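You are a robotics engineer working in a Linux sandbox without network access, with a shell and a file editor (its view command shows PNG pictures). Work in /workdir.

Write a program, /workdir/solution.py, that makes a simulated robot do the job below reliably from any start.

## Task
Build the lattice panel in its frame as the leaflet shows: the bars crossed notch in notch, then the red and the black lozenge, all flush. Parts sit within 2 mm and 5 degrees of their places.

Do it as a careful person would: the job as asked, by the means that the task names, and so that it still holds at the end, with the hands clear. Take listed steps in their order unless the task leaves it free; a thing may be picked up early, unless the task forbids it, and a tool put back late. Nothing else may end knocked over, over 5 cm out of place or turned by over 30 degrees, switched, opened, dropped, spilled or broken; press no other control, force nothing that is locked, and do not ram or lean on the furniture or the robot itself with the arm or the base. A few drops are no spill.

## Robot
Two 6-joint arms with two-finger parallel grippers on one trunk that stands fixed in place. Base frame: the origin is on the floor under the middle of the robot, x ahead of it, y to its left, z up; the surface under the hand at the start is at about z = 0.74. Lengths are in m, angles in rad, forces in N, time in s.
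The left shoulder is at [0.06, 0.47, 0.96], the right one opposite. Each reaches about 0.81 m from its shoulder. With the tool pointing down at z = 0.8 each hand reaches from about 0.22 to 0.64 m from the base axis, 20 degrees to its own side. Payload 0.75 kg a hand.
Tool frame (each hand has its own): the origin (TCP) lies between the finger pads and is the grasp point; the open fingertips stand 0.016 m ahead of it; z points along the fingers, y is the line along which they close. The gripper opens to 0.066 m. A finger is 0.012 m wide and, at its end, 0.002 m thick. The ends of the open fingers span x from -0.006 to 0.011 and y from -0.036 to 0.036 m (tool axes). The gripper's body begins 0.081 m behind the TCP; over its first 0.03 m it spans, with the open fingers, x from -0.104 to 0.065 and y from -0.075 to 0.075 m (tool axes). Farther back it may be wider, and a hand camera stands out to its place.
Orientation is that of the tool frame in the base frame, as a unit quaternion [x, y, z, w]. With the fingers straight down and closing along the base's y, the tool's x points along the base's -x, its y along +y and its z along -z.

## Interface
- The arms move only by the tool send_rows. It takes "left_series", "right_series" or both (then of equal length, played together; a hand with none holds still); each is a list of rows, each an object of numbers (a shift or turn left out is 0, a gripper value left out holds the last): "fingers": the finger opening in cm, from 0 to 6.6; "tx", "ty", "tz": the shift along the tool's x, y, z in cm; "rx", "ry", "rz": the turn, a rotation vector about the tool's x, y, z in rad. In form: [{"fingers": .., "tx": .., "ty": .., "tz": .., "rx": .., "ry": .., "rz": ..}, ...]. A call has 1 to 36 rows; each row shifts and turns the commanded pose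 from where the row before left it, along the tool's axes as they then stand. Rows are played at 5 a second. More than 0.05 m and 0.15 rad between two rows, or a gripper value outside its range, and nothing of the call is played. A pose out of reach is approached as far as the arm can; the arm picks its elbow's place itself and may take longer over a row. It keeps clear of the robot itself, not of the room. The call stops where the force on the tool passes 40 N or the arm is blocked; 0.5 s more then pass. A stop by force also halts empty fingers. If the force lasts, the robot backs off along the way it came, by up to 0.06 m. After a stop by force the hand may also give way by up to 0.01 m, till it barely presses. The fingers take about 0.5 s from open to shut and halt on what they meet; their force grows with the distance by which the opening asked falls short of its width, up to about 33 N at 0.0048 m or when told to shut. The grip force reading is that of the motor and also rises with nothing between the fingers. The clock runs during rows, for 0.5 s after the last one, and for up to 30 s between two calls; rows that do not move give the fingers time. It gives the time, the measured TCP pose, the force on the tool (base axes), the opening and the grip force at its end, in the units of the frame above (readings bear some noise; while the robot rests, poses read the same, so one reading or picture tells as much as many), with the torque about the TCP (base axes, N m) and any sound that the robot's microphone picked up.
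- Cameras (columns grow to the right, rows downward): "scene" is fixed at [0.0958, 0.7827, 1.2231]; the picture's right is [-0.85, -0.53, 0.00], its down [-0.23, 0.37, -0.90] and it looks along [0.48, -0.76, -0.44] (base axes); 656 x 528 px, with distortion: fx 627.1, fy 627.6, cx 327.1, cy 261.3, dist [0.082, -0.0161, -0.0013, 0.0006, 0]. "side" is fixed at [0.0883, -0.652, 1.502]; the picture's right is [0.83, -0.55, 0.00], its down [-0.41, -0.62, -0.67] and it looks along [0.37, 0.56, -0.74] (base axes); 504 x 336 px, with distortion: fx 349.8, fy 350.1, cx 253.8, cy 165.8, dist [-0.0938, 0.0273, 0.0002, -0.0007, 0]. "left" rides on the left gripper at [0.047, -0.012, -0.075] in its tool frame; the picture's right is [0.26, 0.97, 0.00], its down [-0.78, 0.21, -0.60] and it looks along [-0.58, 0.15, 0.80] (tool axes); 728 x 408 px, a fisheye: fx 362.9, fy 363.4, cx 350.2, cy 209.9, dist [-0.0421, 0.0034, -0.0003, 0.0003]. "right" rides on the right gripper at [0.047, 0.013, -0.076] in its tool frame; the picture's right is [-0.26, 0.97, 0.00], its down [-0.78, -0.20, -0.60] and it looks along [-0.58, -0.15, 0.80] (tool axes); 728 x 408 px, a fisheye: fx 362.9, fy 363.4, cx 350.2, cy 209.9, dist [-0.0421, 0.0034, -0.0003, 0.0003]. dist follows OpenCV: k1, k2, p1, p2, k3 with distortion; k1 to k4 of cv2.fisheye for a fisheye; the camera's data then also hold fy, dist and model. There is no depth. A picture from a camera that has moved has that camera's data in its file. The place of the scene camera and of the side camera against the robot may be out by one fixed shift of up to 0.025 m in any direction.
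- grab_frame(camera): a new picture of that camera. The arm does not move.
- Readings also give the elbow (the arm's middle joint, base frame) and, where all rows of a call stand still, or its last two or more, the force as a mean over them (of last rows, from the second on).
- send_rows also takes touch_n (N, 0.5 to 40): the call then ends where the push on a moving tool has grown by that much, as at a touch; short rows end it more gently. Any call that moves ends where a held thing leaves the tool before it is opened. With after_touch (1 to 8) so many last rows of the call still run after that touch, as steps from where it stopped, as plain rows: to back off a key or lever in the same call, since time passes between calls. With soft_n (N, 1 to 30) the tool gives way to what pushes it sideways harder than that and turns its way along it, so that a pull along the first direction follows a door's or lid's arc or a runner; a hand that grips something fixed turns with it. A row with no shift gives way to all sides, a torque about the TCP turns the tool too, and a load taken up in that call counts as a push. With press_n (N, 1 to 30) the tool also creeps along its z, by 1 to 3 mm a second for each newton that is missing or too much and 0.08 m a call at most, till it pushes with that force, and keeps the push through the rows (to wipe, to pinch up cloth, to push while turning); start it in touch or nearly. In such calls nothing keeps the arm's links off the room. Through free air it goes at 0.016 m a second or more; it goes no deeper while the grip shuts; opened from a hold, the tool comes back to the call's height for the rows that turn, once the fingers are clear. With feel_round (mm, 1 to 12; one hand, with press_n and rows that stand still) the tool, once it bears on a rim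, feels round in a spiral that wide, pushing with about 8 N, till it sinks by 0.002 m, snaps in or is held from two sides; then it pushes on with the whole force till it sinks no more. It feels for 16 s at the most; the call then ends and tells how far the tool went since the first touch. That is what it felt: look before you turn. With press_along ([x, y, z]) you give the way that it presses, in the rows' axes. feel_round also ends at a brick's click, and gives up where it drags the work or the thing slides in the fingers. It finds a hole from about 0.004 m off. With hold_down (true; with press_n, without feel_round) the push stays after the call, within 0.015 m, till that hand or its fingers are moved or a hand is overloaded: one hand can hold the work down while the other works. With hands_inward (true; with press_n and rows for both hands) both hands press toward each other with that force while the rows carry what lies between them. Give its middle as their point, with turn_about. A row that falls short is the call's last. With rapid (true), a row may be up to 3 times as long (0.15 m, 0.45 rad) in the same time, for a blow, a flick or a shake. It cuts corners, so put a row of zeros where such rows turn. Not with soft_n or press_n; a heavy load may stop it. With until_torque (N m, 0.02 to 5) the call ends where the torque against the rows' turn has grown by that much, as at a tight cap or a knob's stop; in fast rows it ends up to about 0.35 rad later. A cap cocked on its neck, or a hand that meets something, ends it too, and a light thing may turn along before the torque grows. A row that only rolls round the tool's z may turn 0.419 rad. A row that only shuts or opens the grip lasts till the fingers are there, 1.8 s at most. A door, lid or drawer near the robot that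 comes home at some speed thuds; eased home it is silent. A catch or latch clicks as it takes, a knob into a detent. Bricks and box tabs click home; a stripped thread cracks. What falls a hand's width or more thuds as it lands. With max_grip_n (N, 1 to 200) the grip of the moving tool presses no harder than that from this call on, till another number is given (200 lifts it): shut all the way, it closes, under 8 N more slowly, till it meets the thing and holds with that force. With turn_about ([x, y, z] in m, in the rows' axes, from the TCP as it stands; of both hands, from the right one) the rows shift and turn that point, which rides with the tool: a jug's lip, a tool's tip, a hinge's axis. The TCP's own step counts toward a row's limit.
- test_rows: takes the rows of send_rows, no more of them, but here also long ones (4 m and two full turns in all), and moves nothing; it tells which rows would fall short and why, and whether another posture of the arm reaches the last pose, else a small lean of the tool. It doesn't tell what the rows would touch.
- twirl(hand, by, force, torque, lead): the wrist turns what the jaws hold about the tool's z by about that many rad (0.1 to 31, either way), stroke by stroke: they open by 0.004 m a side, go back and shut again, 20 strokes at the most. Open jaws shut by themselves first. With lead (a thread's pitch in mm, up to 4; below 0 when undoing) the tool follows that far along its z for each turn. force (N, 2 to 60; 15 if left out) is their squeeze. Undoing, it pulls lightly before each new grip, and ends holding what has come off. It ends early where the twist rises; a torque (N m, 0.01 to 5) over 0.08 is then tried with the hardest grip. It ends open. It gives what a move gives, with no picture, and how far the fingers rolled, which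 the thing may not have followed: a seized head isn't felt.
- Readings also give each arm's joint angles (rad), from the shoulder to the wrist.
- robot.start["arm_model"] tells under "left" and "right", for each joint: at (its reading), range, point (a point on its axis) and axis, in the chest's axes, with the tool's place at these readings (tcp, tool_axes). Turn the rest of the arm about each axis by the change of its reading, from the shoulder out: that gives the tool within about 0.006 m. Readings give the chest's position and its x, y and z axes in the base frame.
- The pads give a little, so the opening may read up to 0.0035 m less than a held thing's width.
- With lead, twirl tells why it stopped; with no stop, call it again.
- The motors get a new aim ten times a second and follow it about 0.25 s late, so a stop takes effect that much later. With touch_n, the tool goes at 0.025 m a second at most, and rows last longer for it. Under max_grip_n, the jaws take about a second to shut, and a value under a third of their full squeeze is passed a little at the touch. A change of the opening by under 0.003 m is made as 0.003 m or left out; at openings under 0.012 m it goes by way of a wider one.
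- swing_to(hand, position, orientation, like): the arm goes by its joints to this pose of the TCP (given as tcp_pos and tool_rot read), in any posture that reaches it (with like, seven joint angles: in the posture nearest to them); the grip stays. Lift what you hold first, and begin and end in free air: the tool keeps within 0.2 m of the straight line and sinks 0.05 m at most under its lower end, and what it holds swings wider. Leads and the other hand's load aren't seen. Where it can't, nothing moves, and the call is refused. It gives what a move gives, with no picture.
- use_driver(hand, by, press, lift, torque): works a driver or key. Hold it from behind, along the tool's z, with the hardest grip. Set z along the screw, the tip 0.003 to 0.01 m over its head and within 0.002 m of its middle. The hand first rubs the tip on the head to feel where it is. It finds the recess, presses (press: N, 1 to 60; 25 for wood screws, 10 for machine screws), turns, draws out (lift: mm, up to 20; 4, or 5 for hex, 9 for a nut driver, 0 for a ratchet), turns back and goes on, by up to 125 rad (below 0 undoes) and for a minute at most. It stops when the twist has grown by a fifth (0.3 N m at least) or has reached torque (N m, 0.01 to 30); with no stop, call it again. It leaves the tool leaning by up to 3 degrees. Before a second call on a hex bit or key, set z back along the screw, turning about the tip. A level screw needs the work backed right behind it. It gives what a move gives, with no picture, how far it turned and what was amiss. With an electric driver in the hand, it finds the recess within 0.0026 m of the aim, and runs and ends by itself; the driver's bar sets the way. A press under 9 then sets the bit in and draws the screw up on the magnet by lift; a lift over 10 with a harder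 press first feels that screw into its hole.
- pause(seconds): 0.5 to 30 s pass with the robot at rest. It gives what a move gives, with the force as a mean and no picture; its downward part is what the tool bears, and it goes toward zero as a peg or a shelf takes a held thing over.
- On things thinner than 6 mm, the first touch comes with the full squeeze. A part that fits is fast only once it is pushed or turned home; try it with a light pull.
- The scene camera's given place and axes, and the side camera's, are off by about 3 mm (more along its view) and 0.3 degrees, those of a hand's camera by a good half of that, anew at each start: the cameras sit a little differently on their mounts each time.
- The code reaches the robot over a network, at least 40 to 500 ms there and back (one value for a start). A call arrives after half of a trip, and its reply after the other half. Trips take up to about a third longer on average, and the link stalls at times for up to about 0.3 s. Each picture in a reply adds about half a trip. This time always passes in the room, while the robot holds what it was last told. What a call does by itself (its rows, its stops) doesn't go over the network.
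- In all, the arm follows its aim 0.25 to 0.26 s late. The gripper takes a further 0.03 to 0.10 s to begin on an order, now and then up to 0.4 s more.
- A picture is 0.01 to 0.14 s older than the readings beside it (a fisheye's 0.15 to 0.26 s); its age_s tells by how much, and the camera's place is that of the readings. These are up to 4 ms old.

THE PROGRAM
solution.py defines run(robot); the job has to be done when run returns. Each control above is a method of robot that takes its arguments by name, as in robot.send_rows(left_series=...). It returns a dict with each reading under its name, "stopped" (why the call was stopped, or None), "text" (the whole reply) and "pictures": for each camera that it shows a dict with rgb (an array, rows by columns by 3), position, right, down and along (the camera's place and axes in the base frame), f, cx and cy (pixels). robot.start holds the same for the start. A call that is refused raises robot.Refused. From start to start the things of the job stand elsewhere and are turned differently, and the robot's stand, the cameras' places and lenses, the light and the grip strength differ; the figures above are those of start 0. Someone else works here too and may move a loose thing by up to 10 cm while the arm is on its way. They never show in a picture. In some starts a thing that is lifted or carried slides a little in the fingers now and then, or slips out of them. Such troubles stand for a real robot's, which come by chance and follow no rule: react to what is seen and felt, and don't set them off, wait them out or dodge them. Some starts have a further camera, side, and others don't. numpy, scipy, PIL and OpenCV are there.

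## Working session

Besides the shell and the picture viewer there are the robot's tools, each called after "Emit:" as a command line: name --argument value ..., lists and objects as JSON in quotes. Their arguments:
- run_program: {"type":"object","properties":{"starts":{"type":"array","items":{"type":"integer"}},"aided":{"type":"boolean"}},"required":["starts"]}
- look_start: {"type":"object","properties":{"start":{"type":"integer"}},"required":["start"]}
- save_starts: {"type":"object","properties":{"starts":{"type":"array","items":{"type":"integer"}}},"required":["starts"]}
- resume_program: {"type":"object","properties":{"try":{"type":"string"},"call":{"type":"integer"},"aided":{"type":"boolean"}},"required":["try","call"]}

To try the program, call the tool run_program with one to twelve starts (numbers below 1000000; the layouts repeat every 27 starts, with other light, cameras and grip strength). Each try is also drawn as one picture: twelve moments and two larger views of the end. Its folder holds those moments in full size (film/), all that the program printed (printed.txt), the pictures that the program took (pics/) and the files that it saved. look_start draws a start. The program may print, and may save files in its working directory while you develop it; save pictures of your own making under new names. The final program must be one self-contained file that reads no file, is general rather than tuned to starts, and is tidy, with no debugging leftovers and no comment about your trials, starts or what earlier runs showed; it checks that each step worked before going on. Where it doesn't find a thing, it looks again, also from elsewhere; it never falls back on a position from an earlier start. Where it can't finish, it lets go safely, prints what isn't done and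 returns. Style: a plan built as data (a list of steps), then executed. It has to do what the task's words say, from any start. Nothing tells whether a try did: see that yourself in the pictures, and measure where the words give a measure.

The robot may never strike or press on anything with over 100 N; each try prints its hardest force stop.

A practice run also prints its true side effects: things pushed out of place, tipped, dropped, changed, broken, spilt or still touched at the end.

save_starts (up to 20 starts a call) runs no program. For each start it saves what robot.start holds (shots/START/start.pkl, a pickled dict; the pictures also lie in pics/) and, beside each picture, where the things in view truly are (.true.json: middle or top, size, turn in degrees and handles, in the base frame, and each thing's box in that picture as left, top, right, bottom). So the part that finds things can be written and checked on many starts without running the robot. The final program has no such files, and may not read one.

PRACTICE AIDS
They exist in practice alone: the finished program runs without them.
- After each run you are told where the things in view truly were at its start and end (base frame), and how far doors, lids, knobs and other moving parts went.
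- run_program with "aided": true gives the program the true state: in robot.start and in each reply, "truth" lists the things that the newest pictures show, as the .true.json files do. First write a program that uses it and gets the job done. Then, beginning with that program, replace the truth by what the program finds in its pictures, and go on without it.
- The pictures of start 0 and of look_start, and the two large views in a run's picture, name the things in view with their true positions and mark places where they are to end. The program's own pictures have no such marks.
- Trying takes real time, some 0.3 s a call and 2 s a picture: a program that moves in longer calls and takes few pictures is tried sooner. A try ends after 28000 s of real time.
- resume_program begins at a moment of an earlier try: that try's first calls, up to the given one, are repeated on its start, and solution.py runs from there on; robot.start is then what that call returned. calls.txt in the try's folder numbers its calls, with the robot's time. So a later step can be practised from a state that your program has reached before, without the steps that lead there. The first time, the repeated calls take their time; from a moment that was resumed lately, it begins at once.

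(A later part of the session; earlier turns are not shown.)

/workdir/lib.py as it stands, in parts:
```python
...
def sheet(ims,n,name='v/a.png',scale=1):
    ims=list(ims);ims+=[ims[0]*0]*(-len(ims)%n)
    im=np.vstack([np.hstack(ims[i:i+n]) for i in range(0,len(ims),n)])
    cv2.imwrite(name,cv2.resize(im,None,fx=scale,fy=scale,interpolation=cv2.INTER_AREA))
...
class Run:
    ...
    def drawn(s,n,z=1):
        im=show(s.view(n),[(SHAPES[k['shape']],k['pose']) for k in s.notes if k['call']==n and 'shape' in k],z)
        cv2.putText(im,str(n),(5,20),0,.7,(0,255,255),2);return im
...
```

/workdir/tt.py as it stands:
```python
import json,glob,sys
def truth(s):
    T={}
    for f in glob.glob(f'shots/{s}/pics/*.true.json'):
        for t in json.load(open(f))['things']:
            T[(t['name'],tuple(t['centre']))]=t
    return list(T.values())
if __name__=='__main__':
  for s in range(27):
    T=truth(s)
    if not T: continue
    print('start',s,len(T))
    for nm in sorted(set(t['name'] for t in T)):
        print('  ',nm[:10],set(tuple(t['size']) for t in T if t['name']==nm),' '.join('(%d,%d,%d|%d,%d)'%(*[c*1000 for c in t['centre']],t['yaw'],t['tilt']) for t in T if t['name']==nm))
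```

Emit:
run_program --starts '[2,4,5,7,9,10,11,12,16]' --aided true

```text
start 2: the program ran to its end; ended at 934 s after 474 calls; force stops 0; side effects: none; picture: runs/022_start2/film.png
truly, at the start (base frame, m): lattice frame middle [0.526, -0.038, 0.752], turned -87.0 degrees; notched lattice bar middle [0.46, 0.315, 0.756], turned 0.0 degrees; notched lattice bar middle [0.46, 0.281, 0.756], turned 0.0 degrees; notched lattice bar middle [0.46, 0.247, 0.756], turned 0.0 degrees; notched lattice bar middle [0.534, 0.437, 0.75], turned -39.0 degrees; notched lattice bar middle [0.46, 0.179, 0.756], turned 0.0 degrees; notched lattice bar middle [0.46, 0.145, 0.756], turned 0.0 degrees; red lacquered slat middle [0.313, -0.513, 0.749], turned -23.0 degrees; red lacquered slat middle [0.585, -0.203, 0.749], turned -3.0 degrees; red lacquered slat middle [0.512, -0.333, 0.755], turned 0.0 degrees; red lacquered slat middle [0.337, -0.185, 0.749], turned -154.0 degrees; black lacquered slat middle [0.408, -0.265, 0.755], turned 0.0 degrees; black lacquered slat middle [0.294, -0.417, 0.749], turned 132.0 degrees; black lacquered slat middle [0.425, -0.534, 0.749], turned 117.0 degrees; black lacquered slat middle [0.689, -0.351, 0.749], turned 144.0 degrees; black lacquered slat middle [0.626, -0.281, 0.749], turned -144.0 degrees
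truly, at the end (base frame, m): 
The panel is built.
real 1785 cpu 71 calls 474

start 4: the program ran to its end; ended at 1210 s after 631 calls; force stops 0; side effects: none; picture: runs/022_start4/film.png
truly, at the start (base frame, m): lattice frame middle [0.475, -0.01, 0.752], turned -90.0 degrees; notched lattice bar middle [0.414, 0.379, 0.756], turned 4.0 degrees; notched lattice bar middle [0.416, 0.345, 0.756], turned 4.0 degrees; notched lattice bar middle [0.418, 0.311, 0.756], turned 4.0 degrees; notched lattice bar middle [0.47, 0.465, 0.75], turned -16.0 degrees; notched lattice bar middle [0.423, 0.244, 0.756], turned 4.0 degrees; notched lattice bar middle [0.425, 0.21, 0.756], turned 4.0 degrees; red lacquered slat middle [0.369, -0.179, 0.749], turned -13.0 degrees; red lacquered slat middle [0.408, -0.351, 0.755], turned 0.0 degrees; red lacquered slat middle [0.624, -0.196, 0.749], turned 162.0 degrees; red lacquered slat middle [0.602, -0.298, 0.749], turned -136.0 degrees; black lacquered slat middle [0.414, -0.474, 0.749], turned -51.0 degrees; black lacquered slat middle [0.408, -0.283, 0.755], turned 0.0 degrees; black lacquered slat middle [0.408, -0.317, 0.755], turned 0.0 degrees; black lacquered slat middle [0.642, -0.464, 0.749], turned 43.0 degrees; black lacquered slat middle [0.657, -0.277, 0.749], turned 79.0 degrees
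truly, at the end (base frame, m): 
fit black slat 7: a black slat is not where it was
fit black slat 7: a black slat is not where it was
fit black slat 7: a black slat is not where it was
fit black slat 7: a black slat is not where it was
The panel is built.
real 2364 cpu 100 calls 631

start 5: the program ran to its end; ended at 1119 s after 535 calls; force stops 0; side effects: none; picture: runs/022_start5/film.png
truly, at the start (base frame, m): lattice frame middle [0.489, 0.153, 0.752], turned -94.0 degrees; notched lattice bar middle [0.46, 0.534, 0.756], turned 21.0 degrees; notched lattice bar middle [0.473, 0.502, 0.756], turned 21.0 degrees; notched lattice bar middle [0.485, 0.471, 0.756], turned 21.0 degrees; notched lattice bar middle [0.497, 0.439, 0.756], turned 21.0 degrees; notched lattice bar middle [0.509, 0.407, 0.756], turned 21.0 degrees; notched lattice bar middle [0.521, 0.375, 0.756], turned 21.0 degrees; red lacquered slat middle [0.573, -0.2, 0.749], turned 91.0 degrees; red lacquered slat middle [0.319, -0.217, 0.749], turned 31.0 degrees; red lacquered slat middle [0.338, -0.301, 0.749], turned 133.0 degrees; red lacquered slat middle [0.515, -0.339, 0.749], turned -169.0 degrees; black lacquered slat middle [0.408, -0.065, 0.755], turned 0.0 degrees; black lacquered slat middle [0.6, -0.053, 0.749], turned 140.0 degrees; black lacquered slat middle [0.311, -0.041, 0.749], turned -90.0 degrees; black lacquered slat middle [0.441, -0.373, 0.749], turned 125.0 degrees; black lacquered slat middle [0.474, -0.012, 0.749], turned -178.0 degrees
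truly, at the end (base frame, m): 
The panel is built.
real 2085 cpu 72 calls 535

start 7: the program ran to its end; ended at 1138 s after 588 calls; force stops 1, the hardest at 43 N; side effects: none; picture: runs/022_start7/film.png
truly, at the start (base frame, m): lattice frame middle [0.487, 0.007, 0.752], turned -90.0 degrees; notched lattice bar middle [0.415, 0.366, 0.756], turned -10.0 degrees; notched lattice bar middle [0.409, 0.332, 0.756], turned -10.0 degrees; notched lattice bar middle [0.404, 0.299, 0.756], turned -10.0 degrees; notched lattice bar middle [0.398, 0.265, 0.756], turned -10.0 degrees; notched lattice bar middle [0.392, 0.232, 0.756], turned -10.0 degrees; notched lattice bar middle [0.387, 0.198, 0.756], turned -10.0 degrees; red lacquered slat middle [0.301, -0.354, 0.749], turned 106.0 degrees; red lacquered slat middle [0.656, -0.175, 0.749], turned -89.0 degrees; red lacquered slat middle [0.512, -0.283, 0.755], turned 0.0 degrees; red lacquered slat middle [0.512, -0.385, 0.755], turned 0.0 degrees; black lacquered slat middle [0.473, -0.485, 0.749], turned 127.0 degrees; black lacquered slat middle [0.291, -0.136, 0.749], turned -60.0 degrees; black lacquered slat middle [0.303, -0.251, 0.749], turned 25.0 degrees; black lacquered slat middle [0.377, -0.455, 0.749], turned 140.0 degrees; black lacquered slat middle [0.617, -0.4, 0.749], turned -44.0 degrees
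truly, at the end (base frame, m): lattice frame middle [0.472, -0.003, 0.752], turned -93.0 degrees; notched lattice bar middle [0.469, -0.061, 0.754], turned 177.0 degrees; notched lattice bar middle [0.475, 0.055, 0.754], turned -3.0 degrees; notched lattice bar middle [0.472, -0.003, 0.754], turned -3.0 degrees; notched lattice bar middle [0.414, 0.0, 0.754], turned -93.0 degrees; notched lattice bar middle [0.472, -0.003, 0.754], turned -93.0 degrees; notched lattice bar middle [0.53, -0.006, 0.754], turned -93.0 degrees; red lacquered slat middle [0.499, -0.033, 0.753], turned -138.0 degrees; red lacquered slat middle [0.445, 0.028, 0.753], turned -138.0 degrees; red lacquered slat middle [0.442, -0.03, 0.753], turned -47.0 degrees; red lacquered slat middle [0.503, 0.024, 0.753], turned 132.0 degrees; black lacquered slat middle [0.439, -0.089, 0.753], turned 132.0 degrees; black lacquered slat middle [0.386, 0.03, 0.753], turned 42.0 degrees; black lacquered slat middle [0.384, -0.028, 0.753], turned -48.0 degrees; black lacquered slat middle [0.496, -0.091, 0.753], turned -138.0 degrees; black lacquered slat middle [0.506, 0.083, 0.753], turned 132.0 degrees
fit black slat 8: the right arm was stopped: stopped in row 5 (right hand): the force on the tool passed its limit at 43 N (the readings are from after the stop); the commanded pose is now the measured one
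fit black slat 8: the fingers came down on something by the black slat
The panel is built.
real 2221 cpu 87 calls 588

start 9: the program ran to its end; ended at 1020 s after 576 calls; force stops 0; side effects: none; picture: runs/022_start9/film.png
truly, at the start (base frame, m): lattice frame middle [0.5, 0.14, 0.752], turned -80.0 degrees; notched lattice bar middle [0.512, 0.543, 0.756], turned -13.0 degrees; notched lattice bar middle [0.504, 0.51, 0.756], turned -13.0 degrees; notched lattice bar middle [0.497, 0.477, 0.756], turned -13.0 degrees; notched lattice bar middle [0.489, 0.444, 0.756], turned -13.0 degrees; notched lattice bar middle [0.482, 0.411, 0.756], turned -13.0 degrees; notched lattice bar middle [0.474, 0.378, 0.756], turned -13.0 degrees; red lacquered slat middle [0.592, -0.11, 0.749], turned -45.0 degrees; red lacquered slat middle [0.311, -0.186, 0.749], turned -58.0 degrees; red lacquered slat middle [0.512, -0.133, 0.755], turned 0.0 degrees; red lacquered slat middle [0.675, -0.209, 0.749], turned 32.0 degrees; black lacquered slat middle [0.408, -0.065, 0.755], turned 0.0 degrees; black lacquered slat middle [0.385, -0.318, 0.749], turned 10.0 degrees; black lacquered slat middle [0.582, -0.213, 0.749], turned -114.0 degrees; black lacquered slat middle [0.454, -0.329, 0.749], turned -91.0 degrees; black lacquered slat middle [0.352, -0.274, 0.749], turned 178.0 degrees
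truly, at the end (base frame, m): lattice frame middle [0.492, 0.144, 0.752], turned -79.0 degrees; notched lattice bar middle [0.481, 0.201, 0.754], turned 11.0 degrees; notched lattice bar middle [0.491, 0.144, 0.754], turned 11.0 degrees; notched lattice bar middle [0.502, 0.087, 0.754], turned 11.0 degrees; notched lattice bar middle [0.434, 0.133, 0.754], turned -79.0 degrees; notched lattice bar middle [0.491, 0.144, 0.754], turned -79.0 degrees; notched lattice bar middle [0.548, 0.155, 0.754], turned -79.0 degrees; red lacquered slat middle [0.457, 0.168, 0.753], turned 55.0 degrees; red lacquered slat middle [0.515, 0.178, 0.753], turned 146.0 degrees; red lacquered slat middle [0.468, 0.11, 0.753], turned 146.0 degrees; red lacquered slat middle [0.525, 0.121, 0.753], turned 56.0 degrees; black lacquered slat middle [0.582, 0.132, 0.753], turned 56.0 degrees; black lacquered slat middle [0.503, 0.235, 0.753], turned 146.0 degrees; black lacquered slat middle [0.4, 0.156, 0.753], turned 56.0 degrees; black lacquered slat middle [0.479, 0.053, 0.753], turned -34.0 degrees; black lacquered slat middle [0.446, 0.224, 0.753], turned 56.0 degrees
The panel is built.
real 2023 cpu 77 calls 576

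start 10: the program ran to its end; ended at 918 s after 492 calls; force stops 0; side effects: none; picture: runs/022_start10/film.png
truly, at the start (base frame, m): lattice frame middle [0.465, 0.107, 0.752], turned 95.0 degrees; notched lattice bar middle [0.465, 0.506, 0.756], turned 18.0 degrees; notched lattice bar middle [0.476, 0.474, 0.756], turned 18.0 degrees; notched lattice bar middle [0.486, 0.441, 0.756], turned 18.0 degrees; notched lattice bar middle [0.497, 0.409, 0.756], turned 18.0 degrees; notched lattice bar middle [0.508, 0.377, 0.756], turned 18.0 degrees; notched lattice bar middle [0.518, 0.344, 0.756], turned 18.0 degrees; red lacquered slat middle [0.468, -0.064, 0.749], turned 169.0 degrees; red lacquered slat middle [0.306, -0.199, 0.749], turned 55.0 degrees; red lacquered slat middle [0.512, -0.183, 0.755], turned 0.0 degrees; red lacquered slat middle [0.669, -0.204, 0.749], turned -143.0 degrees; black lacquered slat middle [0.408, -0.115, 0.755], turned 0.0 degrees; black lacquered slat middle [0.408, -0.183, 0.755], turned 0.0 degrees; black lacquered slat middle [0.352, -0.063, 0.749], turned -9.0 degrees; black lacquered slat middle [0.379, -0.354, 0.749], turned 165.0 degrees; black lacquered slat middle [0.579, -0.09, 0.749], turned 157.0 degrees
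truly, at the end (base frame, m): lattice frame middle [0.45, 0.099, 0.752], turned 95.0 degrees; notched lattice bar middle [0.455, 0.041, 0.754], turned 5.0 degrees; notched lattice bar middle [0.45, 0.099, 0.754], turned 5.0 degrees; notched lattice bar middle [0.446, 0.157, 0.754], turned 5.0 degrees; notched lattice bar middle [0.508, 0.103, 0.754], turned -85.0 degrees; notched lattice bar middle [0.45, 0.099, 0.754], turned -85.0 degrees; notched lattice bar middle [0.393, 0.094, 0.754], turned -85.0 degrees; red lacquered slat middle [0.423, 0.067, 0.753], turned -41.0 degrees; red lacquered slat middle [0.477, 0.13, 0.753], turned 140.0 degrees; red lacquered slat middle [0.419, 0.125, 0.753], turned 49.0 degrees; red lacquered slat middle [0.482, 0.072, 0.753], turned -130.0 degrees; black lacquered slat middle [0.415, 0.182, 0.753], turned -131.0 degrees; black lacquered slat middle [0.487, 0.015, 0.753], turned 50.0 degrees; black lacquered slat middle [0.535, 0.135, 0.753], turned -40.0 degrees; black lacquered slat middle [0.428, 0.01, 0.753], turned 140.0 degrees; black lacquered slat middle [0.361, 0.121, 0.753], turned -131.0 degrees
The panel is built.
real 1756 cpu 68 calls 492

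start 11: the program ran to its end; ended at 832 s after 441 calls; force stops 0; side effects: none; picture: runs/022_start11/film.png
truly, at the start (base frame, m): 
truly, at the end (base frame, m): 
The panel is built.
real 1643 cpu 62 calls 441

start 12: the program ran to its end; ended at 901 s after 510 calls; force stops 0; side effects: none; picture: runs/022_start12/film.png
truly, at the start (base frame, m): lattice frame middle [0.517, 0.066, 0.752], turned -90.0 degrees; notched lattice bar middle [0.488, 0.417, 0.756], turned -4.0 degrees; notched lattice bar middle [0.485, 0.383, 0.756], turned -4.0 degrees; notched lattice bar middle [0.483, 0.35, 0.756], turned -4.0 degrees; notched lattice bar middle [0.48, 0.316, 0.756], turned -4.0 degrees; notched lattice bar middle [0.478, 0.282, 0.756], turned -4.0 degrees; notched lattice bar middle [0.543, 0.513, 0.75], turned 175.0 degrees; red lacquered slat middle [0.626, -0.118, 0.749], turned 178.0 degrees; red lacquered slat middle [0.366, -0.365, 0.749], turned -6.0 degrees; red lacquered slat middle [0.496, -0.474, 0.749], turned -58.0 degrees; red lacquered slat middle [0.512, -0.335, 0.755], turned 0.0 degrees; black lacquered slat middle [0.424, -0.426, 0.749], turned -125.0 degrees; black lacquered slat middle [0.738, -0.313, 0.749], turned -31.0 degrees; black lacquered slat middle [0.595, -0.263, 0.749], turned -94.0 degrees; black lacquered slat middle [0.408, -0.335, 0.755], turned 0.0 degrees; black lacquered slat middle [0.3, -0.059, 0.749], turned -104.0 degrees
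truly, at the end (base frame, m): 
The panel is built.
real 1809 cpu 71 calls 510

start 16: the program ran to its end; ended at 898 s after 504 calls; force stops 0; side effects: none; picture: runs/022_start16/film.png
truly, at the start (base frame, m): 
truly, at the end (base frame, m): lattice frame middle [0.476, -0.002, 0.752], turned -84.0 degrees; notched lattice bar middle [0.482, -0.059, 0.754], turned 6.0 degrees; notched lattice bar middle [0.476, -0.002, 0.754], turned 6.0 degrees; notched lattice bar middle [0.469, 0.056, 0.754], turned 6.0 degrees; notched lattice bar middle [0.418, -0.008, 0.754], turned -84.0 degrees; notched lattice bar middle [0.476, -0.002, 0.754], turned -84.0 degrees; notched lattice bar middle [0.534, 0.005, 0.754], turned -84.0 degrees; red lacquered slat middle [0.501, 0.031, 0.753], turned 141.0 degrees; red lacquered slat middle [0.508, -0.027, 0.753], turned 52.0 degrees; red lacquered slat middle [0.444, 0.024, 0.753], turned 51.0 degrees; red lacquered slat middle [0.45, -0.033, 0.753], turned -38.0 degrees; black lacquered slat middle [0.565, -0.021, 0.753], turned 51.0 degrees; black lacquered slat middle [0.392, -0.04, 0.753], turned -38.0 degrees; black lacquered slat middle [0.456, -0.091, 0.753], turned -39.0 degrees; black lacquered slat middle [0.386, 0.017, 0.753], turned -129.0 degrees; black lacquered slat middle [0.559, 0.037, 0.753], turned -38.0 degrees
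The panel is built.
real 1857 cpu 72 calls 504
```

```bash
cd /workdir; W=330 ./r dev/h1.py '022*'; ls runs/022_start2 runs/022_start2/film
```

```text
022_start10 DRAG 
  236: Pr-1/25 73 h98 I8 h98(0,-4|3) 25 11 5 1 s1 [76 0.4 0.2] 
  348: Pr1/5 62 h100 I13 h84 26 13 4 2 s2 s2 [80 -0.0 -0.5] 
  406: Pr-1/0 76 h100 D h71 Pl1/20 48 h90 I16 h90 23 12 5 1 s1 [81 0.2 0.5] 
022_start11 DRAG 
  328: Pr1/5 78 h86(0,0|6) I13 h80 25 14 6 1 [83 0.3 0.1] 
  346: Pr1/20 71 h74 I14 h79 25 15 9 s1 -1 [70 -0.2 0.7] 
  384: Pr1/25 79 h96 I16 h65 28 15 7 3 s-1 [78 0.3 0.9] 
  404: Pr-1/31 69 h86 I17 h78 26 17 9 s7 6 s5 s3 [76 0.1 0.3] DRAG
022_start12 Pr-1/0 67 h100 D h100 DRAG 
  71: Pl12/5 84 h100 I0 h88 23 14 11 s11 s6 -0 [69 0.3 0.1] 
  277: Pr-1/0 64 h97 D h97 Pl1/20 55 h88 I10 h70 25 13 7 2 s0 [78 0.8 0.3] 
  351: Pr-1/0 60 h94 I12 h100 23 20 25 19 27 18 24 18 I12 h100(0,-3|3) 26 16 7 0 [81 -0.2 -0.7] 
  442: Pr-1/30 60 h98 I16 h70 30 14 7 3 s-0 [77 0.1 0.8] 
022_start16 Pr-1/0 70 h97 D h100 DRAG 
  90: Pl12/0 88 h100 I1 h100 26 15 6 1 s-1 [72 -0.4 -0.5] 
  145: Pl12/15 83 h100 I4 h98 23 15 10 s9 s4 -1 [70 0.0 -0.3] 
  302: Pr-1/0 64 h100 Drail h100 Pl1/5 65 h91(-0,0|3) I10 h41 26 17 24 14 6 3 s0 [72 0.7 0.6] 
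  340: Pr-1/0 70 h94 Drail h9 Pl1/5 64 h94 I11 h53 26 15 6 1 s1 [76 0.1 0.5] 
  376: Pr-1/0 67 h3 I12 h91 26 11 6 1 s0 [79 0.6 0.6] 
022_start2 Pr-1/0 82 h97 D h100 DRAG 
  70: Pl-12/20 90 h92 I0 h98 24 11 9 s0 -1 [71 0.1 0.1] 
  108: Pl-12/0 91 h100 I2 h87 26 17 8 8 s2 s-1 [82 -0.2 -0.3] 
  361: Pr1/0 73 h60 I13 h69 25 13 6 1 s1 s1 [82 0.7 0.0] 
  381: Pr-1/10 56 h100 I14 h97 23 13 6 2 s2 s1 [73 -0.6 0.7] 
022_start4 
  81: Pl12/5 82 h100 I2 h93 29 16 7 1 s-1 [70 -0.1 -0.2] 
  134: Pl-12/20 83 h100 I4 h94 24 14 6 1 s-1 [68 0.4 -0.1] 
  173: Pr-1/0 82 h95 D h92 Pl1/15 76 h89(0,-5|0) I6 h87 28 13 8 s1 -2 [70 0.1 -0.4] 
  354: Pr-1/0 71 h62 I13 h95(0,1|3) 23 14 5 2 s1 [81 0.7 0.8] 
  410: Pr-1/25 39 !!413 a black slat is not where it was!! 
  454: Pr-1/25 39 !!456 a black slat is not where it was!! 
  497: Pr-1/25 37 !!499 a black slat is not where it was!! 
  540: Pr-1/25 40 !!542 a black slat is not where it was!! 
  602: Pr-1/5 78 h62 I17 h89 24 18 22 17 24 17 24 16 8 s6 4 s1 [72 -0.3 0.6]
022_start5 DRAG 
  146: Pl12/10 84 h98 I5 h95 26 14 6 2 s-0 [70 0.2 0.1] 
  486: Pr1/29 58 h89 D h94 Pl-1/0 73 h86(0,0|6) I17 h82(-1,0|-3) 25 14 5 0 [79 0.2 0.6] DRAG
022_start7 DRAG 
  55: Pl12/25 80 h87 I0 h94 24 14 7 7 s1 [62 -0.2 -0.5] 
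  186: Pr-1/5 66 h100 D h97 Pl1/10 71 h94(-1,-2|3) I6 h94 23 14 10 s0 -0 [76 0.5 0.1] 
  405: Pr1/0 77 h26 I15 h97(-0,0|3) 26 18 26 17 10 s6 6 s5 s4 [78 -0.5 -0.1] 
  428: Pr-1/20 78 h57 I16 h57 23 12 11 s1 0 [75 -1.0 0.4] 
  449: Pr6/0 68 !!454 the right arm was stopped: stopped in row 5 (right hand): the force on the tool passed its limit at 43 N (the readings are from after the stop); the commanded pose is now the measured one!! 
  495: Pr6/0 66 !!500 the fingers came down on something by the black slat!! 
  541: Pr1/0 76 h8 I17 h55 26 15 9 s7 6 s5 s4 [71 16.0 -0.6] PRESS-13.8 [78 0.2 0.1] DRAG
022_start9 DRAG 
  93: Pl12/0 90 h100 I2 h83 23 13 8 2 s-1 [70 -0.1 -0.5] 
  454: Pr-1/0 72 h100(-0,0|6) D h100(-0,0|-3) Pl1/0 67 h95 I15 h79 21 12 5 -0 [80 0.7 0.5] 
runs/022_start2:
calls.txt
film
film.png
log.pkl
pics
printed.txt
solution.py

runs/022_start2/film:
00_0s.png
01_27s.png
02_89s.png
03_113s.png
04_171s.png
05_216s.png
06_306s.png
07_384s.png
08_536s.png
09_666s.png
10_864s.png
11_934s.png
```

```bash
cd /workdir; cat > dev/ends.py <<'E'
from lib import *
# crops of the final scene pictures round the frame
ims=[]
for d in sorted(glob.glob('runs/'+sys.argv[1])):
    im=cv2.imread(d+'/film.png');print(d,im.shape)
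    break
cv2.imwrite('v/a.png',im)
E
./r dev/ends.py '022_start2'
```

```text
runs/022_start2 (1000, 1280, 3)
```

View /workdir/v/a.png

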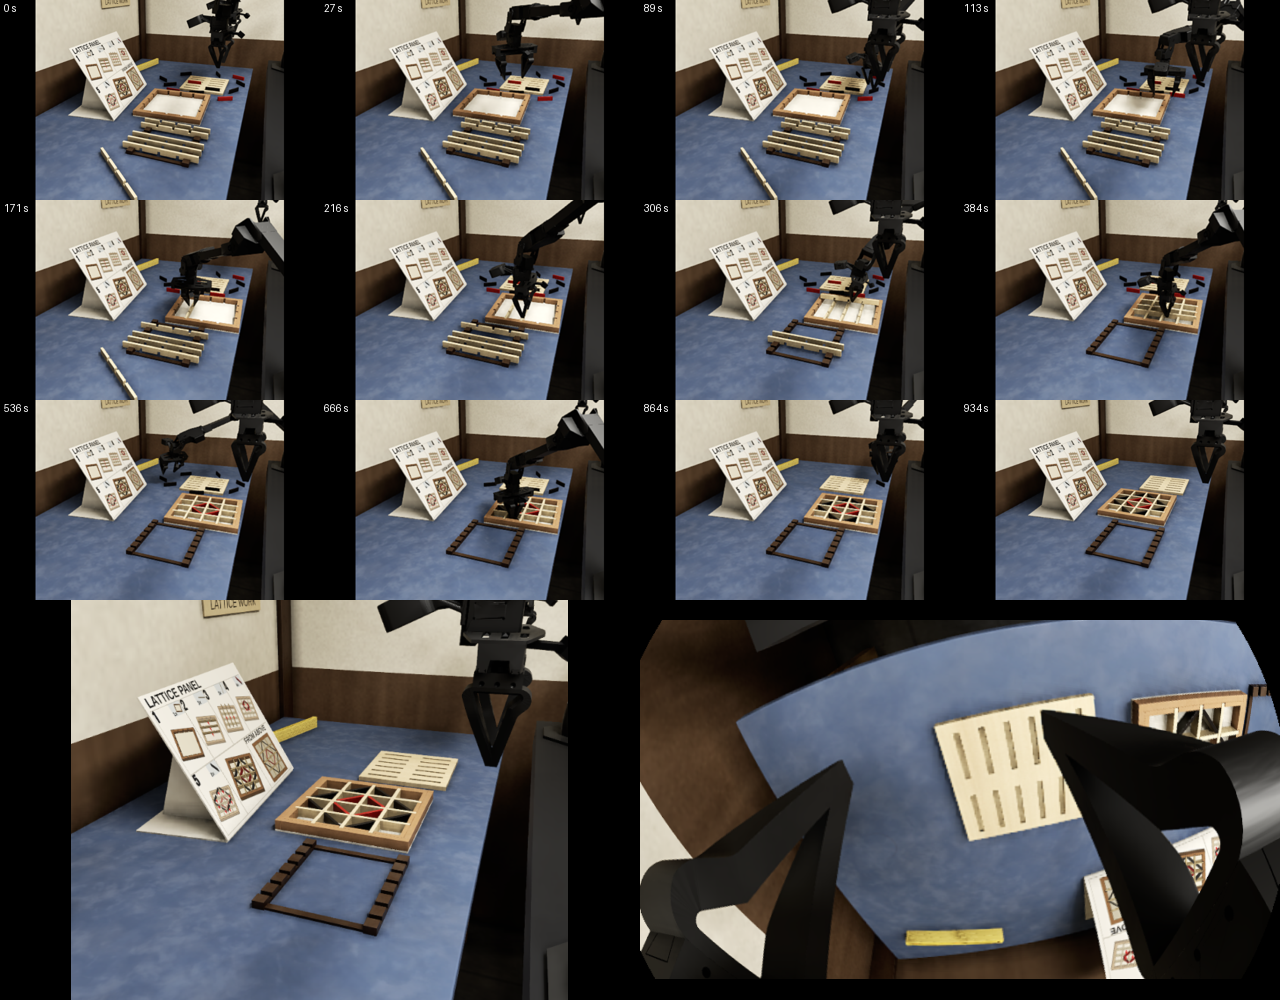

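```bash
cd /workdir; cat > dev/tmp.py <<'E'
from lib import *
for r in ('022_start2','022_start7','022_start11'):
    R=Run(r)
    T=[(i+1,c['out']['truth']) for i,c in enumerate(R.calls) if c.get('out',{}).get('truth')]
    print(r,len(T),[(i,len(t)) for i,t in T[-4:]])
    if T: print(str(T[-1][1])[:900])
E
./r dev/tmp.py; cat dev/l1.py; ./r dev/l1.py 022_start7 447 545 | cut -c1-230 | grep -v "grab_frame\|follow" | head -60
```

```text
022_start2 438 [(465, 16), (466, 16), (467, 16), (468, 16)]
[{'name': 'lattice frame', 'centre': [0.505, -0.043, 0.752], 'size': [0.264, 0.264, 0.024], 'yaw': -90.0, 'tilt': 0, 'foot_top_z': [0.74, 0.764]}, {'name': 'notched lattice bar', 'centre': [0.505, -0.102, 0.754], 'size': [0.239, 0.008, 0.02], 'yaw': 180.0, 'tilt': 180, 'foot_top_z': [0.744, 0.764]}, {'name': 'notched lattice bar', 'centre': [0.505, 0.014, 0.754], 'size': [0.239, 0.008, 0.02], 'yaw': 0.0, 'tilt': 180, 'foot_top_z': [0.744, 0.764]}, {'name': 'notched lattice bar', 'centre': [0.505, -0.044, 0.754], 'size': [0.239, 0.008, 0.02], 'yaw': 0.0, 'tilt': 180, 'foot_top_z': [0.744, 0.764]}, {'name': 'notched lattice bar', 'centre': [0.505, -0.043, 0.754], 'size': [0.239, 0.008, 0.02], 'yaw': -90.0, 'tilt': 0, 'foot_top_z': [0.744, 0.764]}, {'name': 'notched lattice bar', 'centre': [0.447, -0.043, 0.754], 'size': [0.239, 0.008, 0.02], 'yaw': -90.0, 'tilt': 0, 'foot_top_z': [0.744, 0
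022_start7 558 [(585, 16), (586, 16), (587, 16), (588, 16)]
[{'name': 'lattice frame', 'centre': [0.472, -0.003, 0.752], 'size': [0.264, 0.264, 0.024], 'yaw': -93.0, 'tilt': 0, 'foot_top_z': [0.74, 0.764]}, {'name': 'notched lattice bar', 'centre': [0.469, -0.061, 0.754], 'size': [0.239, 0.008, 0.02], 'yaw': 177.0, 'tilt': 180, 'foot_top_z': [0.744, 0.764]}, {'name': 'notched lattice bar', 'centre': [0.475, 0.055, 0.754], 'size': [0.239, 0.008, 0.02], 'yaw': -3.0, 'tilt': 180, 'foot_top_z': [0.744, 0.764]}, {'name': 'notched lattice bar', 'centre': [0.472, -0.003, 0.754], 'size': [0.239, 0.008, 0.02], 'yaw': -3.0, 'tilt': 180, 'foot_top_z': [0.744, 0.764]}, {'name': 'notched lattice bar', 'centre': [0.414, 0.0, 0.754], 'size': [0.239, 0.008, 0.02], 'yaw': -93.0, 'tilt': 0, 'foot_top_z': [0.744, 0.764]}, {'name': 'notched lattice bar', 'centre': [0.472, -0.003, 0.754], 'size': [0.239, 0.008, 0.02], 'yaw': -93.0, 'tilt': 0, 'foot_top_z': [0.744, 0.
022_start11 375 [(432, 16), (433, 16), (434, 16), (435, 16)]
[{'name': 'lattice frame', 'centre': [0.447, 0.051, 0.752], 'size': [0.264, 0.264, 0.024], 'yaw': -177.0, 'tilt': 0, 'foot_top_z': [0.74, 0.764]}, {'name': 'notched lattice bar', 'centre': [0.447, 0.05, 0.754], 'size': [0.239, 0.008, 0.02], 'yaw': 3.0, 'tilt': 180, 'foot_top_z': [0.744, 0.764]}, {'name': 'notched lattice bar', 'centre': [0.444, 0.108, 0.754], 'size': [0.239, 0.008, 0.02], 'yaw': 3.0, 'tilt': 180, 'foot_top_z': [0.744, 0.764]}, {'name': 'notched lattice bar', 'centre': [0.45, -0.007, 0.754], 'size': [0.239, 0.008, 0.02], 'yaw': 3.0, 'tilt': 180, 'foot_top_z': [0.744, 0.764]}, {'name': 'notched lattice bar', 'centre': [0.505, 0.053, 0.754], 'size': [0.239, 0.008, 0.02], 'yaw': -87.0, 'tilt': 0, 'foot_top_z': [0.744, 0.764]}, {'name': 'notched lattice bar',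 'centre': [0.447, 0.05, 0.754], 'size': [0.239, 0.008, 0.02], 'yaw': -87.0, 'tilt': 0, 'foot_top_z': [0.744, 0.764]}, 
from lib import *
# timeline of notes: l1.py RUN [from to]
R=Run(sys.argv[1]);a,b=(int(sys.argv[2]),int(sys.argv[3])) if len(sys.argv)>3 else (0,1e9)
np.set_printoptions(precision=1,suppress=True,linewidth=200)
def mm(v): return np.r_[v[:3]/MM,v[3:]/DEG] if len(v)==6 else v/MM
def pl(m): return '(%d %d %d|%d)'%(*m[:3,3]/MM,yaw_of(m)/DEG)
def lean(g): return np.arctan2(g[0,2],-g[2,2])/DEG
for n in R.notes:
    if not a<=n['call']<=b: continue
    t=n['tag'];o=R.calls[n['call']-1].get('out',{}) if n['call'] else {}
    if t=='follow':
        if '-f' in sys.argv: s='%s n=%d miss %s w=%.1f F=%s'%(n['hand'],n['n'],mm(gap(n['tool'],n['target'])),o[n['hand']+'_grip_width']/MM,np.array(o[n['hand']+'_wrist_force']))+pl(n['tool'])
        else: continue
    elif t=='stock': s=' '.join(p['kind'][:3]+str(p['roll'])+pl(p['place']) for p in n['loose'])
    elif t=='cal': s='%d %s'%(n['n'],pl(n['frame']))
    elif t=='shift': s='%s %.1f %.1f'%(n['shift']/MM,n['cost'],n['unshifted'])
    elif t in('step','trouble'): s='== '+n['text']
    elif t=='pick': s='%s %s %s tip %s lean %d cost %.1f open %.0f'%(n['hand'],n['kind'],pl(n['place']),carry(n['grip'],TIP)/MM,lean(n['grip']),n['cost'],n['opening']/MM)
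    elif t=='loose': s='sup %.2f score %.2f %s %s'%(n['support'],n['score'],mm(n['step']),n['roll'])
    elif t in('reach','left'): s=str(mm(n['miss']))
    elif t=='held': s='sup %.2f tries %s %s'%(n['support'],np.round(np.r_[n['tries']][[0,np.argmax(n['tries'])]]*100),mm(n['step']))
    elif t=='options': continue
    elif t in('frame','offered'): s='sup %.2f seen %.2f %s'%(n['support'],n.get('seen',0),mm(n['step']))
    elif t=='insert': s='%s slot %d cost %.1f lean %d'%(n['hand'],n['slot'],n['cost'],lean(inverse(n['held'])))
    elif t=='height': s=str(mm(n['at']))
    elif t=='slot': s='sup %s seen %.2f ends %s'%(np.round(np.array(n['support'])*100),n['seen'],n['ends']/MM)
    elif t=='set_down': s=n['hand']+pl(n['spot'])
    elif t=='drag': s='%s %s %s'%(n['hand'],n['shift']/MM,carry(n['grip'],TIP)/MM)
    elif t=='dragged': s='%s %s'%(n['lag']/MM,mm(n['miss']))
    else: s=str({k:v for k,v in n.items() if k not in('tag','call','pose')})
    print(n['call'],'%ds'%o.get('clock',0),t,s)
449 0s frame sup 0.75 seen 0.00 [ 1.3 -0.5 -0.1  0.2 -0.1  0.6]
449 0s slot sup [73. 74. 75.] seen 0.00 ends [-1.   0.4]
449 0s step == fit black slat 8
449 0s pick right black (288 -139 749|119) tip [ 6.  -0.  -2.5] lean 0 cost 1.1 open 22
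452 0s loose sup 0.68 score 0.89 [-0.1 -0.5 -0.1  0.   0.  -0. ] (0, 0)
454 895s trouble == the right arm was stopped: stopped in row 5 (right hand): the force on the tool passed its limit at 43 N (the readings are from after the stop); the commanded pose is now the measured one
490 0s frame sup 0.81 seen 0.00 [ 0.2  0.8 -1.1  0.1  0.1 -0.1]
495 0s frame sup 0.80 seen 0.00 [-0.5 -0.   0.1  0.  -0.   0.1]
495 0s stock bla0(287 -138 749|119)
495 0s step == fit black slat 8
495 0s pick right black (287 -138 749|119) tip [ 6.  -0.  -2.5] lean 0 cost 1.1 open 22
497 0s loose sup 0.66 score 0.88 [ 0.4 -0.3  0.4 -0.   0.2  0.3] (0, 0)
499 971s reach [ 0.1 -1.1  8.1 -0.5 -0.1 -0.4]
500 973s trouble == the fingers came down on something by the black slat
536 0s frame sup 0.82 seen 0.00 [ 3.5  2.8 -1.   0.1  0.  -0.3]
541 0s frame sup 0.80 seen 0.00 [-0.6 -0.2  0.2 -0.  -0.   0.1]
541 0s stock bla0(288 -140 749|119)
541 0s step == fit black slat 8
541 0s pick right black (288 -140 749|119) tip [ 1. -0. -5.] lean 0 cost 0.9 open 22
543 0s loose sup 0.76 score 0.91 [-0.1  0.6  0.3  0.  -0.   0.1] (0, 0)
545 1050s reach [-0.2 -1.6  3.5 -0.5 -0.2 -0.4]
```

```bash
cd /workdir; ./r dev/l1.py 022_start7 449 456 -f | cut -c1-230;  ./r dev/l1.py 022_start7 496 501 -f | cut -c1-230; ./r dev/l1.py 022_start7 542 575 -f | cut -c1-200; cat > dev/tmp.py <<'E'
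from lib import *
R=Run('022_start7')
for n in (453,454,455,499,545): print(n,R.calls[n-1]['out']['text'][:200].replace('\n',' '), R.calls[n-1]['out']['right_joint angles'],R.calls[n-1]['out']['right_wrist_force'],R.calls[n-1]['out']['right_torque'])
print([t for t in R.calls[451]['out']['truth']][:5])
R4=Run('022_start4')
sheet([R.drawn(452),R.drawn(497),R4.drawn(413),R4.drawn(456)],2)
E
./r dev/tmp.py
```

```text
449 0s frame sup 0.75 seen 0.00 [ 1.3 -0.5 -0.1  0.2 -0.1  0.6]
449 0s slot sup [73. 74. 75.] seen 0.00 ends [-1.   0.4]
449 0s step == fit black slat 8
449 0s pick right black (288 -139 749|119) tip [ 6.  -0.  -2.5] lean 0 cost 1.1 open 22
450 887s follow left n=13 miss [-0.3 -1.7 -0.6  0.1  0.  -0.2] w=65.5 F=[-0.4 -0.8 -1.3](249 418 1059|179)
451 891s follow right n=16 miss [-2.2  2.2  0.1  0.5 -0.1  0. ] w=65.9 F=[-1.9 -2.2  1.3](275 -118 819|119)
452 0s loose sup 0.68 score 0.89 [-0.1 -0.5 -0.1  0.   0.  -0. ] (0, 0)
453 893s follow right n=4 miss [ 0.6  0.  -0.5  0.1 -0.1  0.1] w=22.4 F=[-0.5 -0.6  1.3](288 -137 777|119)
454 895s trouble == the right arm was stopped: stopped in row 5 (right hand): the force on the tool passed its limit at 43 N (the readings are from after the stop); the commanded pose is now the measured one
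496 968s follow right n=18 miss [ 0.4 -0.8 -1.6 -0.1 -0.1  0.3] w=65.9 F=[-0.4  0.9  1.3](277 -120 817|119)
497 0s loose sup 0.66 score 0.88 [ 0.4 -0.3  0.4 -0.   0.2  0.3] (0, 0)
498 970s follow right n=4 miss [-0.1  0.3 -1.9 -0.   0.1  0. ] w=22.1 F=[0.4 1.5 1. ](287 -136 776|119)
499 971s follow right n=4 miss [ 0.9  0.6  8.1  0.4 -0.4 -0.4] w=19.7 F=[-5.7 -8.2 25.5](287 -136 770|119)
499 971s reach [ 0.1 -1.1  8.1 -0.5 -0.1 -0.4]
500 973s follow right n=5 miss [ 1.3  1.   8.1  0.2 -0.2 -0.4] w=19.5 F=[ -9.4 -13.5  24.6](288 -135 770|119)
500 973s trouble == the fingers came down on something by the black slat
542 1046s follow right n=18 miss [-0.1 -1.6 -2.6 -0.1  0.1 -0.2] w=65.9 F=[-1.6 -1.9  0.5](279 -126 813|119)
543 0s loose sup 0.76 score 0.91 [-0.1  0.6  0.3  0.  -0.   0.1] (0, 0)
544 1049s follow right n=4 miss [-0.3 -0.7 -1.   0.1  0.1 -0.1] w=22.1 F=[0.8 0.4 2.3](289 -142 774|119)
545 1050s follow right n=4 miss [ 1.5  0.6  3.5  0.4 -0.3 -0.4] w=20.9 F=[-4.1 -7.2 11.1](290 -141 763|119)
545 1050s reach [-0.2 -1.6  3.5 -0.5 -0.2 -0.4]
546 1052s follow right n=2 miss [ 1.5  0.7  3.5  0.2 -0.2 -0.2] w=20.9 F=[-4.4 -9.6 12.3](290 -141 763|119)
548 1056s follow right n=10 miss [ 1.3  1.5  0.1  0.2 -0.2  0. ] w=6.0 F=[ 0.9  0.5 -2.9](292 -139 822|119)
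549 0s held sup 0.07 tries [ 8. 65.] [-0.2 -0.2  0.2  0.1 -0.1  0. ]
549 0s insert right slot 17 cost 0.4 lean 0
550 1061s follow right n=18 miss [-0.4  0.1  0.9  0.3  0.   0.1] w=6.0 F=[-3.6 -6.9  0.5](353 34 822|-136)
551 0s held sup 0.55 tries [55. 64.] [-0.1 -0.2  0.6  0.1 -0.6 -0.1]
551 0s frame sup 0.81 seen 0.00 [-0.5  0.7 -0.2  0.1  0.1  0. ]
552 1064s follow right n=6 miss [ 0.   0.3  0.9 -0.2 -0.   0.2] w=6.0 F=[-3.4 -6.1  1.1](353 35 793|-136)
552 1064s height [ 0.2  0.1 25.9 -0.1  0.1  0.2]
553 1066s follow right n=6 miss [-1.2 -0.2  2.3 -0.3  0.2 -0. ] w=6.0 F=[-3.8 -5.9  5.7](352 35 782|-136)
553 1066s height [-1.1  0.7 15.3 -0.1  0.3 -0. ]
554 1068s follow right n=5 miss [ 0.8  1.9  4.1  0.6 -0.4 -0. ] w=6.0 F=[2.2 3.  6.8](354 37 776|-136)
554 1068s height [ 2.1  0.9  9.1  0.1 -0.8 -0. ]
555 1071s stirred {'at': array([ 0., -0.,  0., -0., -0., -0.])}
556 1073s follow right n=4 miss [ 1.6  1.7  8.3  0.2 -0.3 -0. ] w=6.0 F=[-1.5 -4.  10.7](354 37 773|-136)
556 1073s height [ 2.4  0.1  6.3 -0.1 -0.3 -0. ]
557 1076s stirred {'at': array([ 0., -0.,  0.,  0., -0.,  0.])}
558 1079s stirred {'at': array([ 0., -0.,  0.,  0., -0., -0.])}
561 1083s follow right n=5 miss [ 1.6  2.5  2.8  0.5 -0.4  0. ] w=15.0 F=[ 4.4  6.5 -2.3](357 39 794|-136)
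562 1088s follow right n=16 miss [-0.5 -0.2 -0.9 -0.1  0.3  0.3] w=65.8 F=[ 2.   1.9 -2.1](332 29 808|150)
563 0s frame sup 0.79 seen 0.00 [ 1.6 -0.4  0.3 -0.   0.1 -0.1]
563 0s slot sup [25. 69. 71.] seen 0.00 ends [16.  -0.6]
564 1093s follow right n=16 miss [ 0.9 -1.8 -1.5  0.  -0.2 -0.2] w=65.8 F=[-0.8 -0.3 -2.1](250 -421 1058|179)
565 1096s follow left n=15 miss [-0.7 -2.2  0.2 -0.2 -0.  -0. ] w=0.0 F=[-3.   5.   0.3](338 13 807|134)
566 1098s follow left n=3 miss [-0.4 -0.7  0.3 -0.  -0.   0.1] w=0.0 F=[ 0.7 -0.2  1.9](338 14 794|135)
567 1099s follow left n=3 miss [-0.4 -1.2  0.3 -0.  -0.   0.1] w=0.0 F=[0.5 0.  1.8](338 14 788|135)
570 1105s pressed {'height': np.float64(-13.800692101720857)}
572 1108s follow left n=3 miss [-0.1 -0.8  0.3 -0.3  0.  -0.2] w=0.0 F=[ 0.5  0.2 -1.4](336 18 793|135)
573 1110s follow left n=8 miss [-0.8 -0.1  0.5 -0.1 -0.   0. ] w=65.8 F=[ 2.1 -4.3 -1.6](351 53 809|135)
574 0s frame sup 0.76 seen 0.00 [ 1.3  0.6 -0.6  0.2 -0.   0.1]
574 0s slot sup [78. 74. 74.] seen 0.00 ends [0.2 0.1]
574 0s step == put the frame back
574 0s drag left [40.2 -1.9  0. ] [-122.   29.  -10.]
575 1114s follow left n=10 miss [ 0.6 -1.2  2.2 -0.3 -0.  -0.3] w=65.8 F=[ 0.5 -0.5 -3. ](319 34 832|88)
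453 clock: 893.3 left_tcp_pos: [0.2531, 0.4277, 1.0602] left_tool_rot: [0.015, 0.999, 0.033, 0.005] left_wrist_force: [1.0, -0.5, -1.4] left_torque: [0.0, -0.08, 0.01] left_grip_width: 0.0655 left_grip_fo [0.976, 0.497, 0.0, 1.88, 0.009, 0.73, 2.0] [-0.5, -0.6, 1.3] [-0.08, 0.07, -0.01]
454 clock: 895.5 left_tcp_pos: [0.2534, 0.4278, 1.0604] left_tool_rot: [0.015, 0.999, 0.033, 0.005] left_wrist_force: [0.4, -0.4, -0.2] left_torque: [0.07, 0.03, -0.03] left_grip_width: 0.0655 left_grip_f [0.977, 0.497, 0.0, 1.883, 0.003, 0.719, 2.016] [-1.7, -0.6, 5.9] [0.08, -0.09, -0.01]
455 clock: 896.5 left_tcp_pos: [0.2534, 0.4278, 1.0604] left_tool_rot: [0.015, 0.999, 0.033, 0.005] left_wrist_force: [0.8, 0.4, 0.7] left_mean force: [0.01, -0.13, -0.24] left_torque: [0.0, 0.0, 0.0] lef [0.977, 0.497, 0.0, 1.887, 0.007, 0.719, 2.012] [2.8, 2.7, -2.0] [-0.04, 0.02, 0.01]
499 clock: 971.9 left_tcp_pos: [0.2554, 0.4309, 1.0605] left_tool_rot: [0.014, 0.999, 0.032, 0.007] left_wrist_force: [0.7, -1.1, -0.5] left_torque: [-0.04, 0.01, -0.02] left_grip_width: 0.0655 left_grip_ [0.977, 0.515, 0.0, 1.88, 0.009, 0.707, 2.007] [-5.7, -8.2, 25.5] [0.02, -0.22, -0.08]
545 clock: 1050.7 left_tcp_pos: [0.2544, 0.4303, 1.0627] left_tool_rot: [0.012, 0.999, 0.033, 0.006] left_wrist_force: [0.4, -0.5, -0.2] left_torque: [0.01, -0.03, -0.02] left_grip_width: 0.0655 left_grip [0.963, 0.527, 0.0, 1.892, 0.009, 0.686, 1.998] [-4.1, -7.2, 11.1] [0.07, -0.07, -0.02]
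[{'name': 'lattice frame', 'centre': [0.437, 0.002, 0.752], 'size': [0.264, 0.264, 0.024], 'yaw': -91.0, 'tilt': 0, 'foot_top_z': [0.74, 0.764]}, {'name': 'notched lattice bar', 'centre': [0.436, -0.055, 0.754], 'size': [0.239, 0.008, 0.02], 'yaw': 179.0, 'tilt': 180, 'foot_top_z': [0.744, 0.764]}, {'name': 'notched lattice bar', 'centre': [0.437, 0.06, 0.754], 'size': [0.239, 0.008, 0.02], 'yaw': -1.0, 'tilt': 180, 'foot_top_z': [0.744, 0.764]}, {'name': 'notched lattice bar', 'centre': [0.437, 0.002, 0.754], 'size': [0.239, 0.008, 0.02], 'yaw': -1.0, 'tilt': 180, 'foot_top_z': [0.744, 0.764]}, {'name': 'notched lattice bar', 'centre': [0.378, 0.003, 0.754], 'size': [0.239, 0.008, 0.02], 'yaw': -91.0, 'tilt': 0, 'foot_top_z': [0.744, 0.764]}]
```

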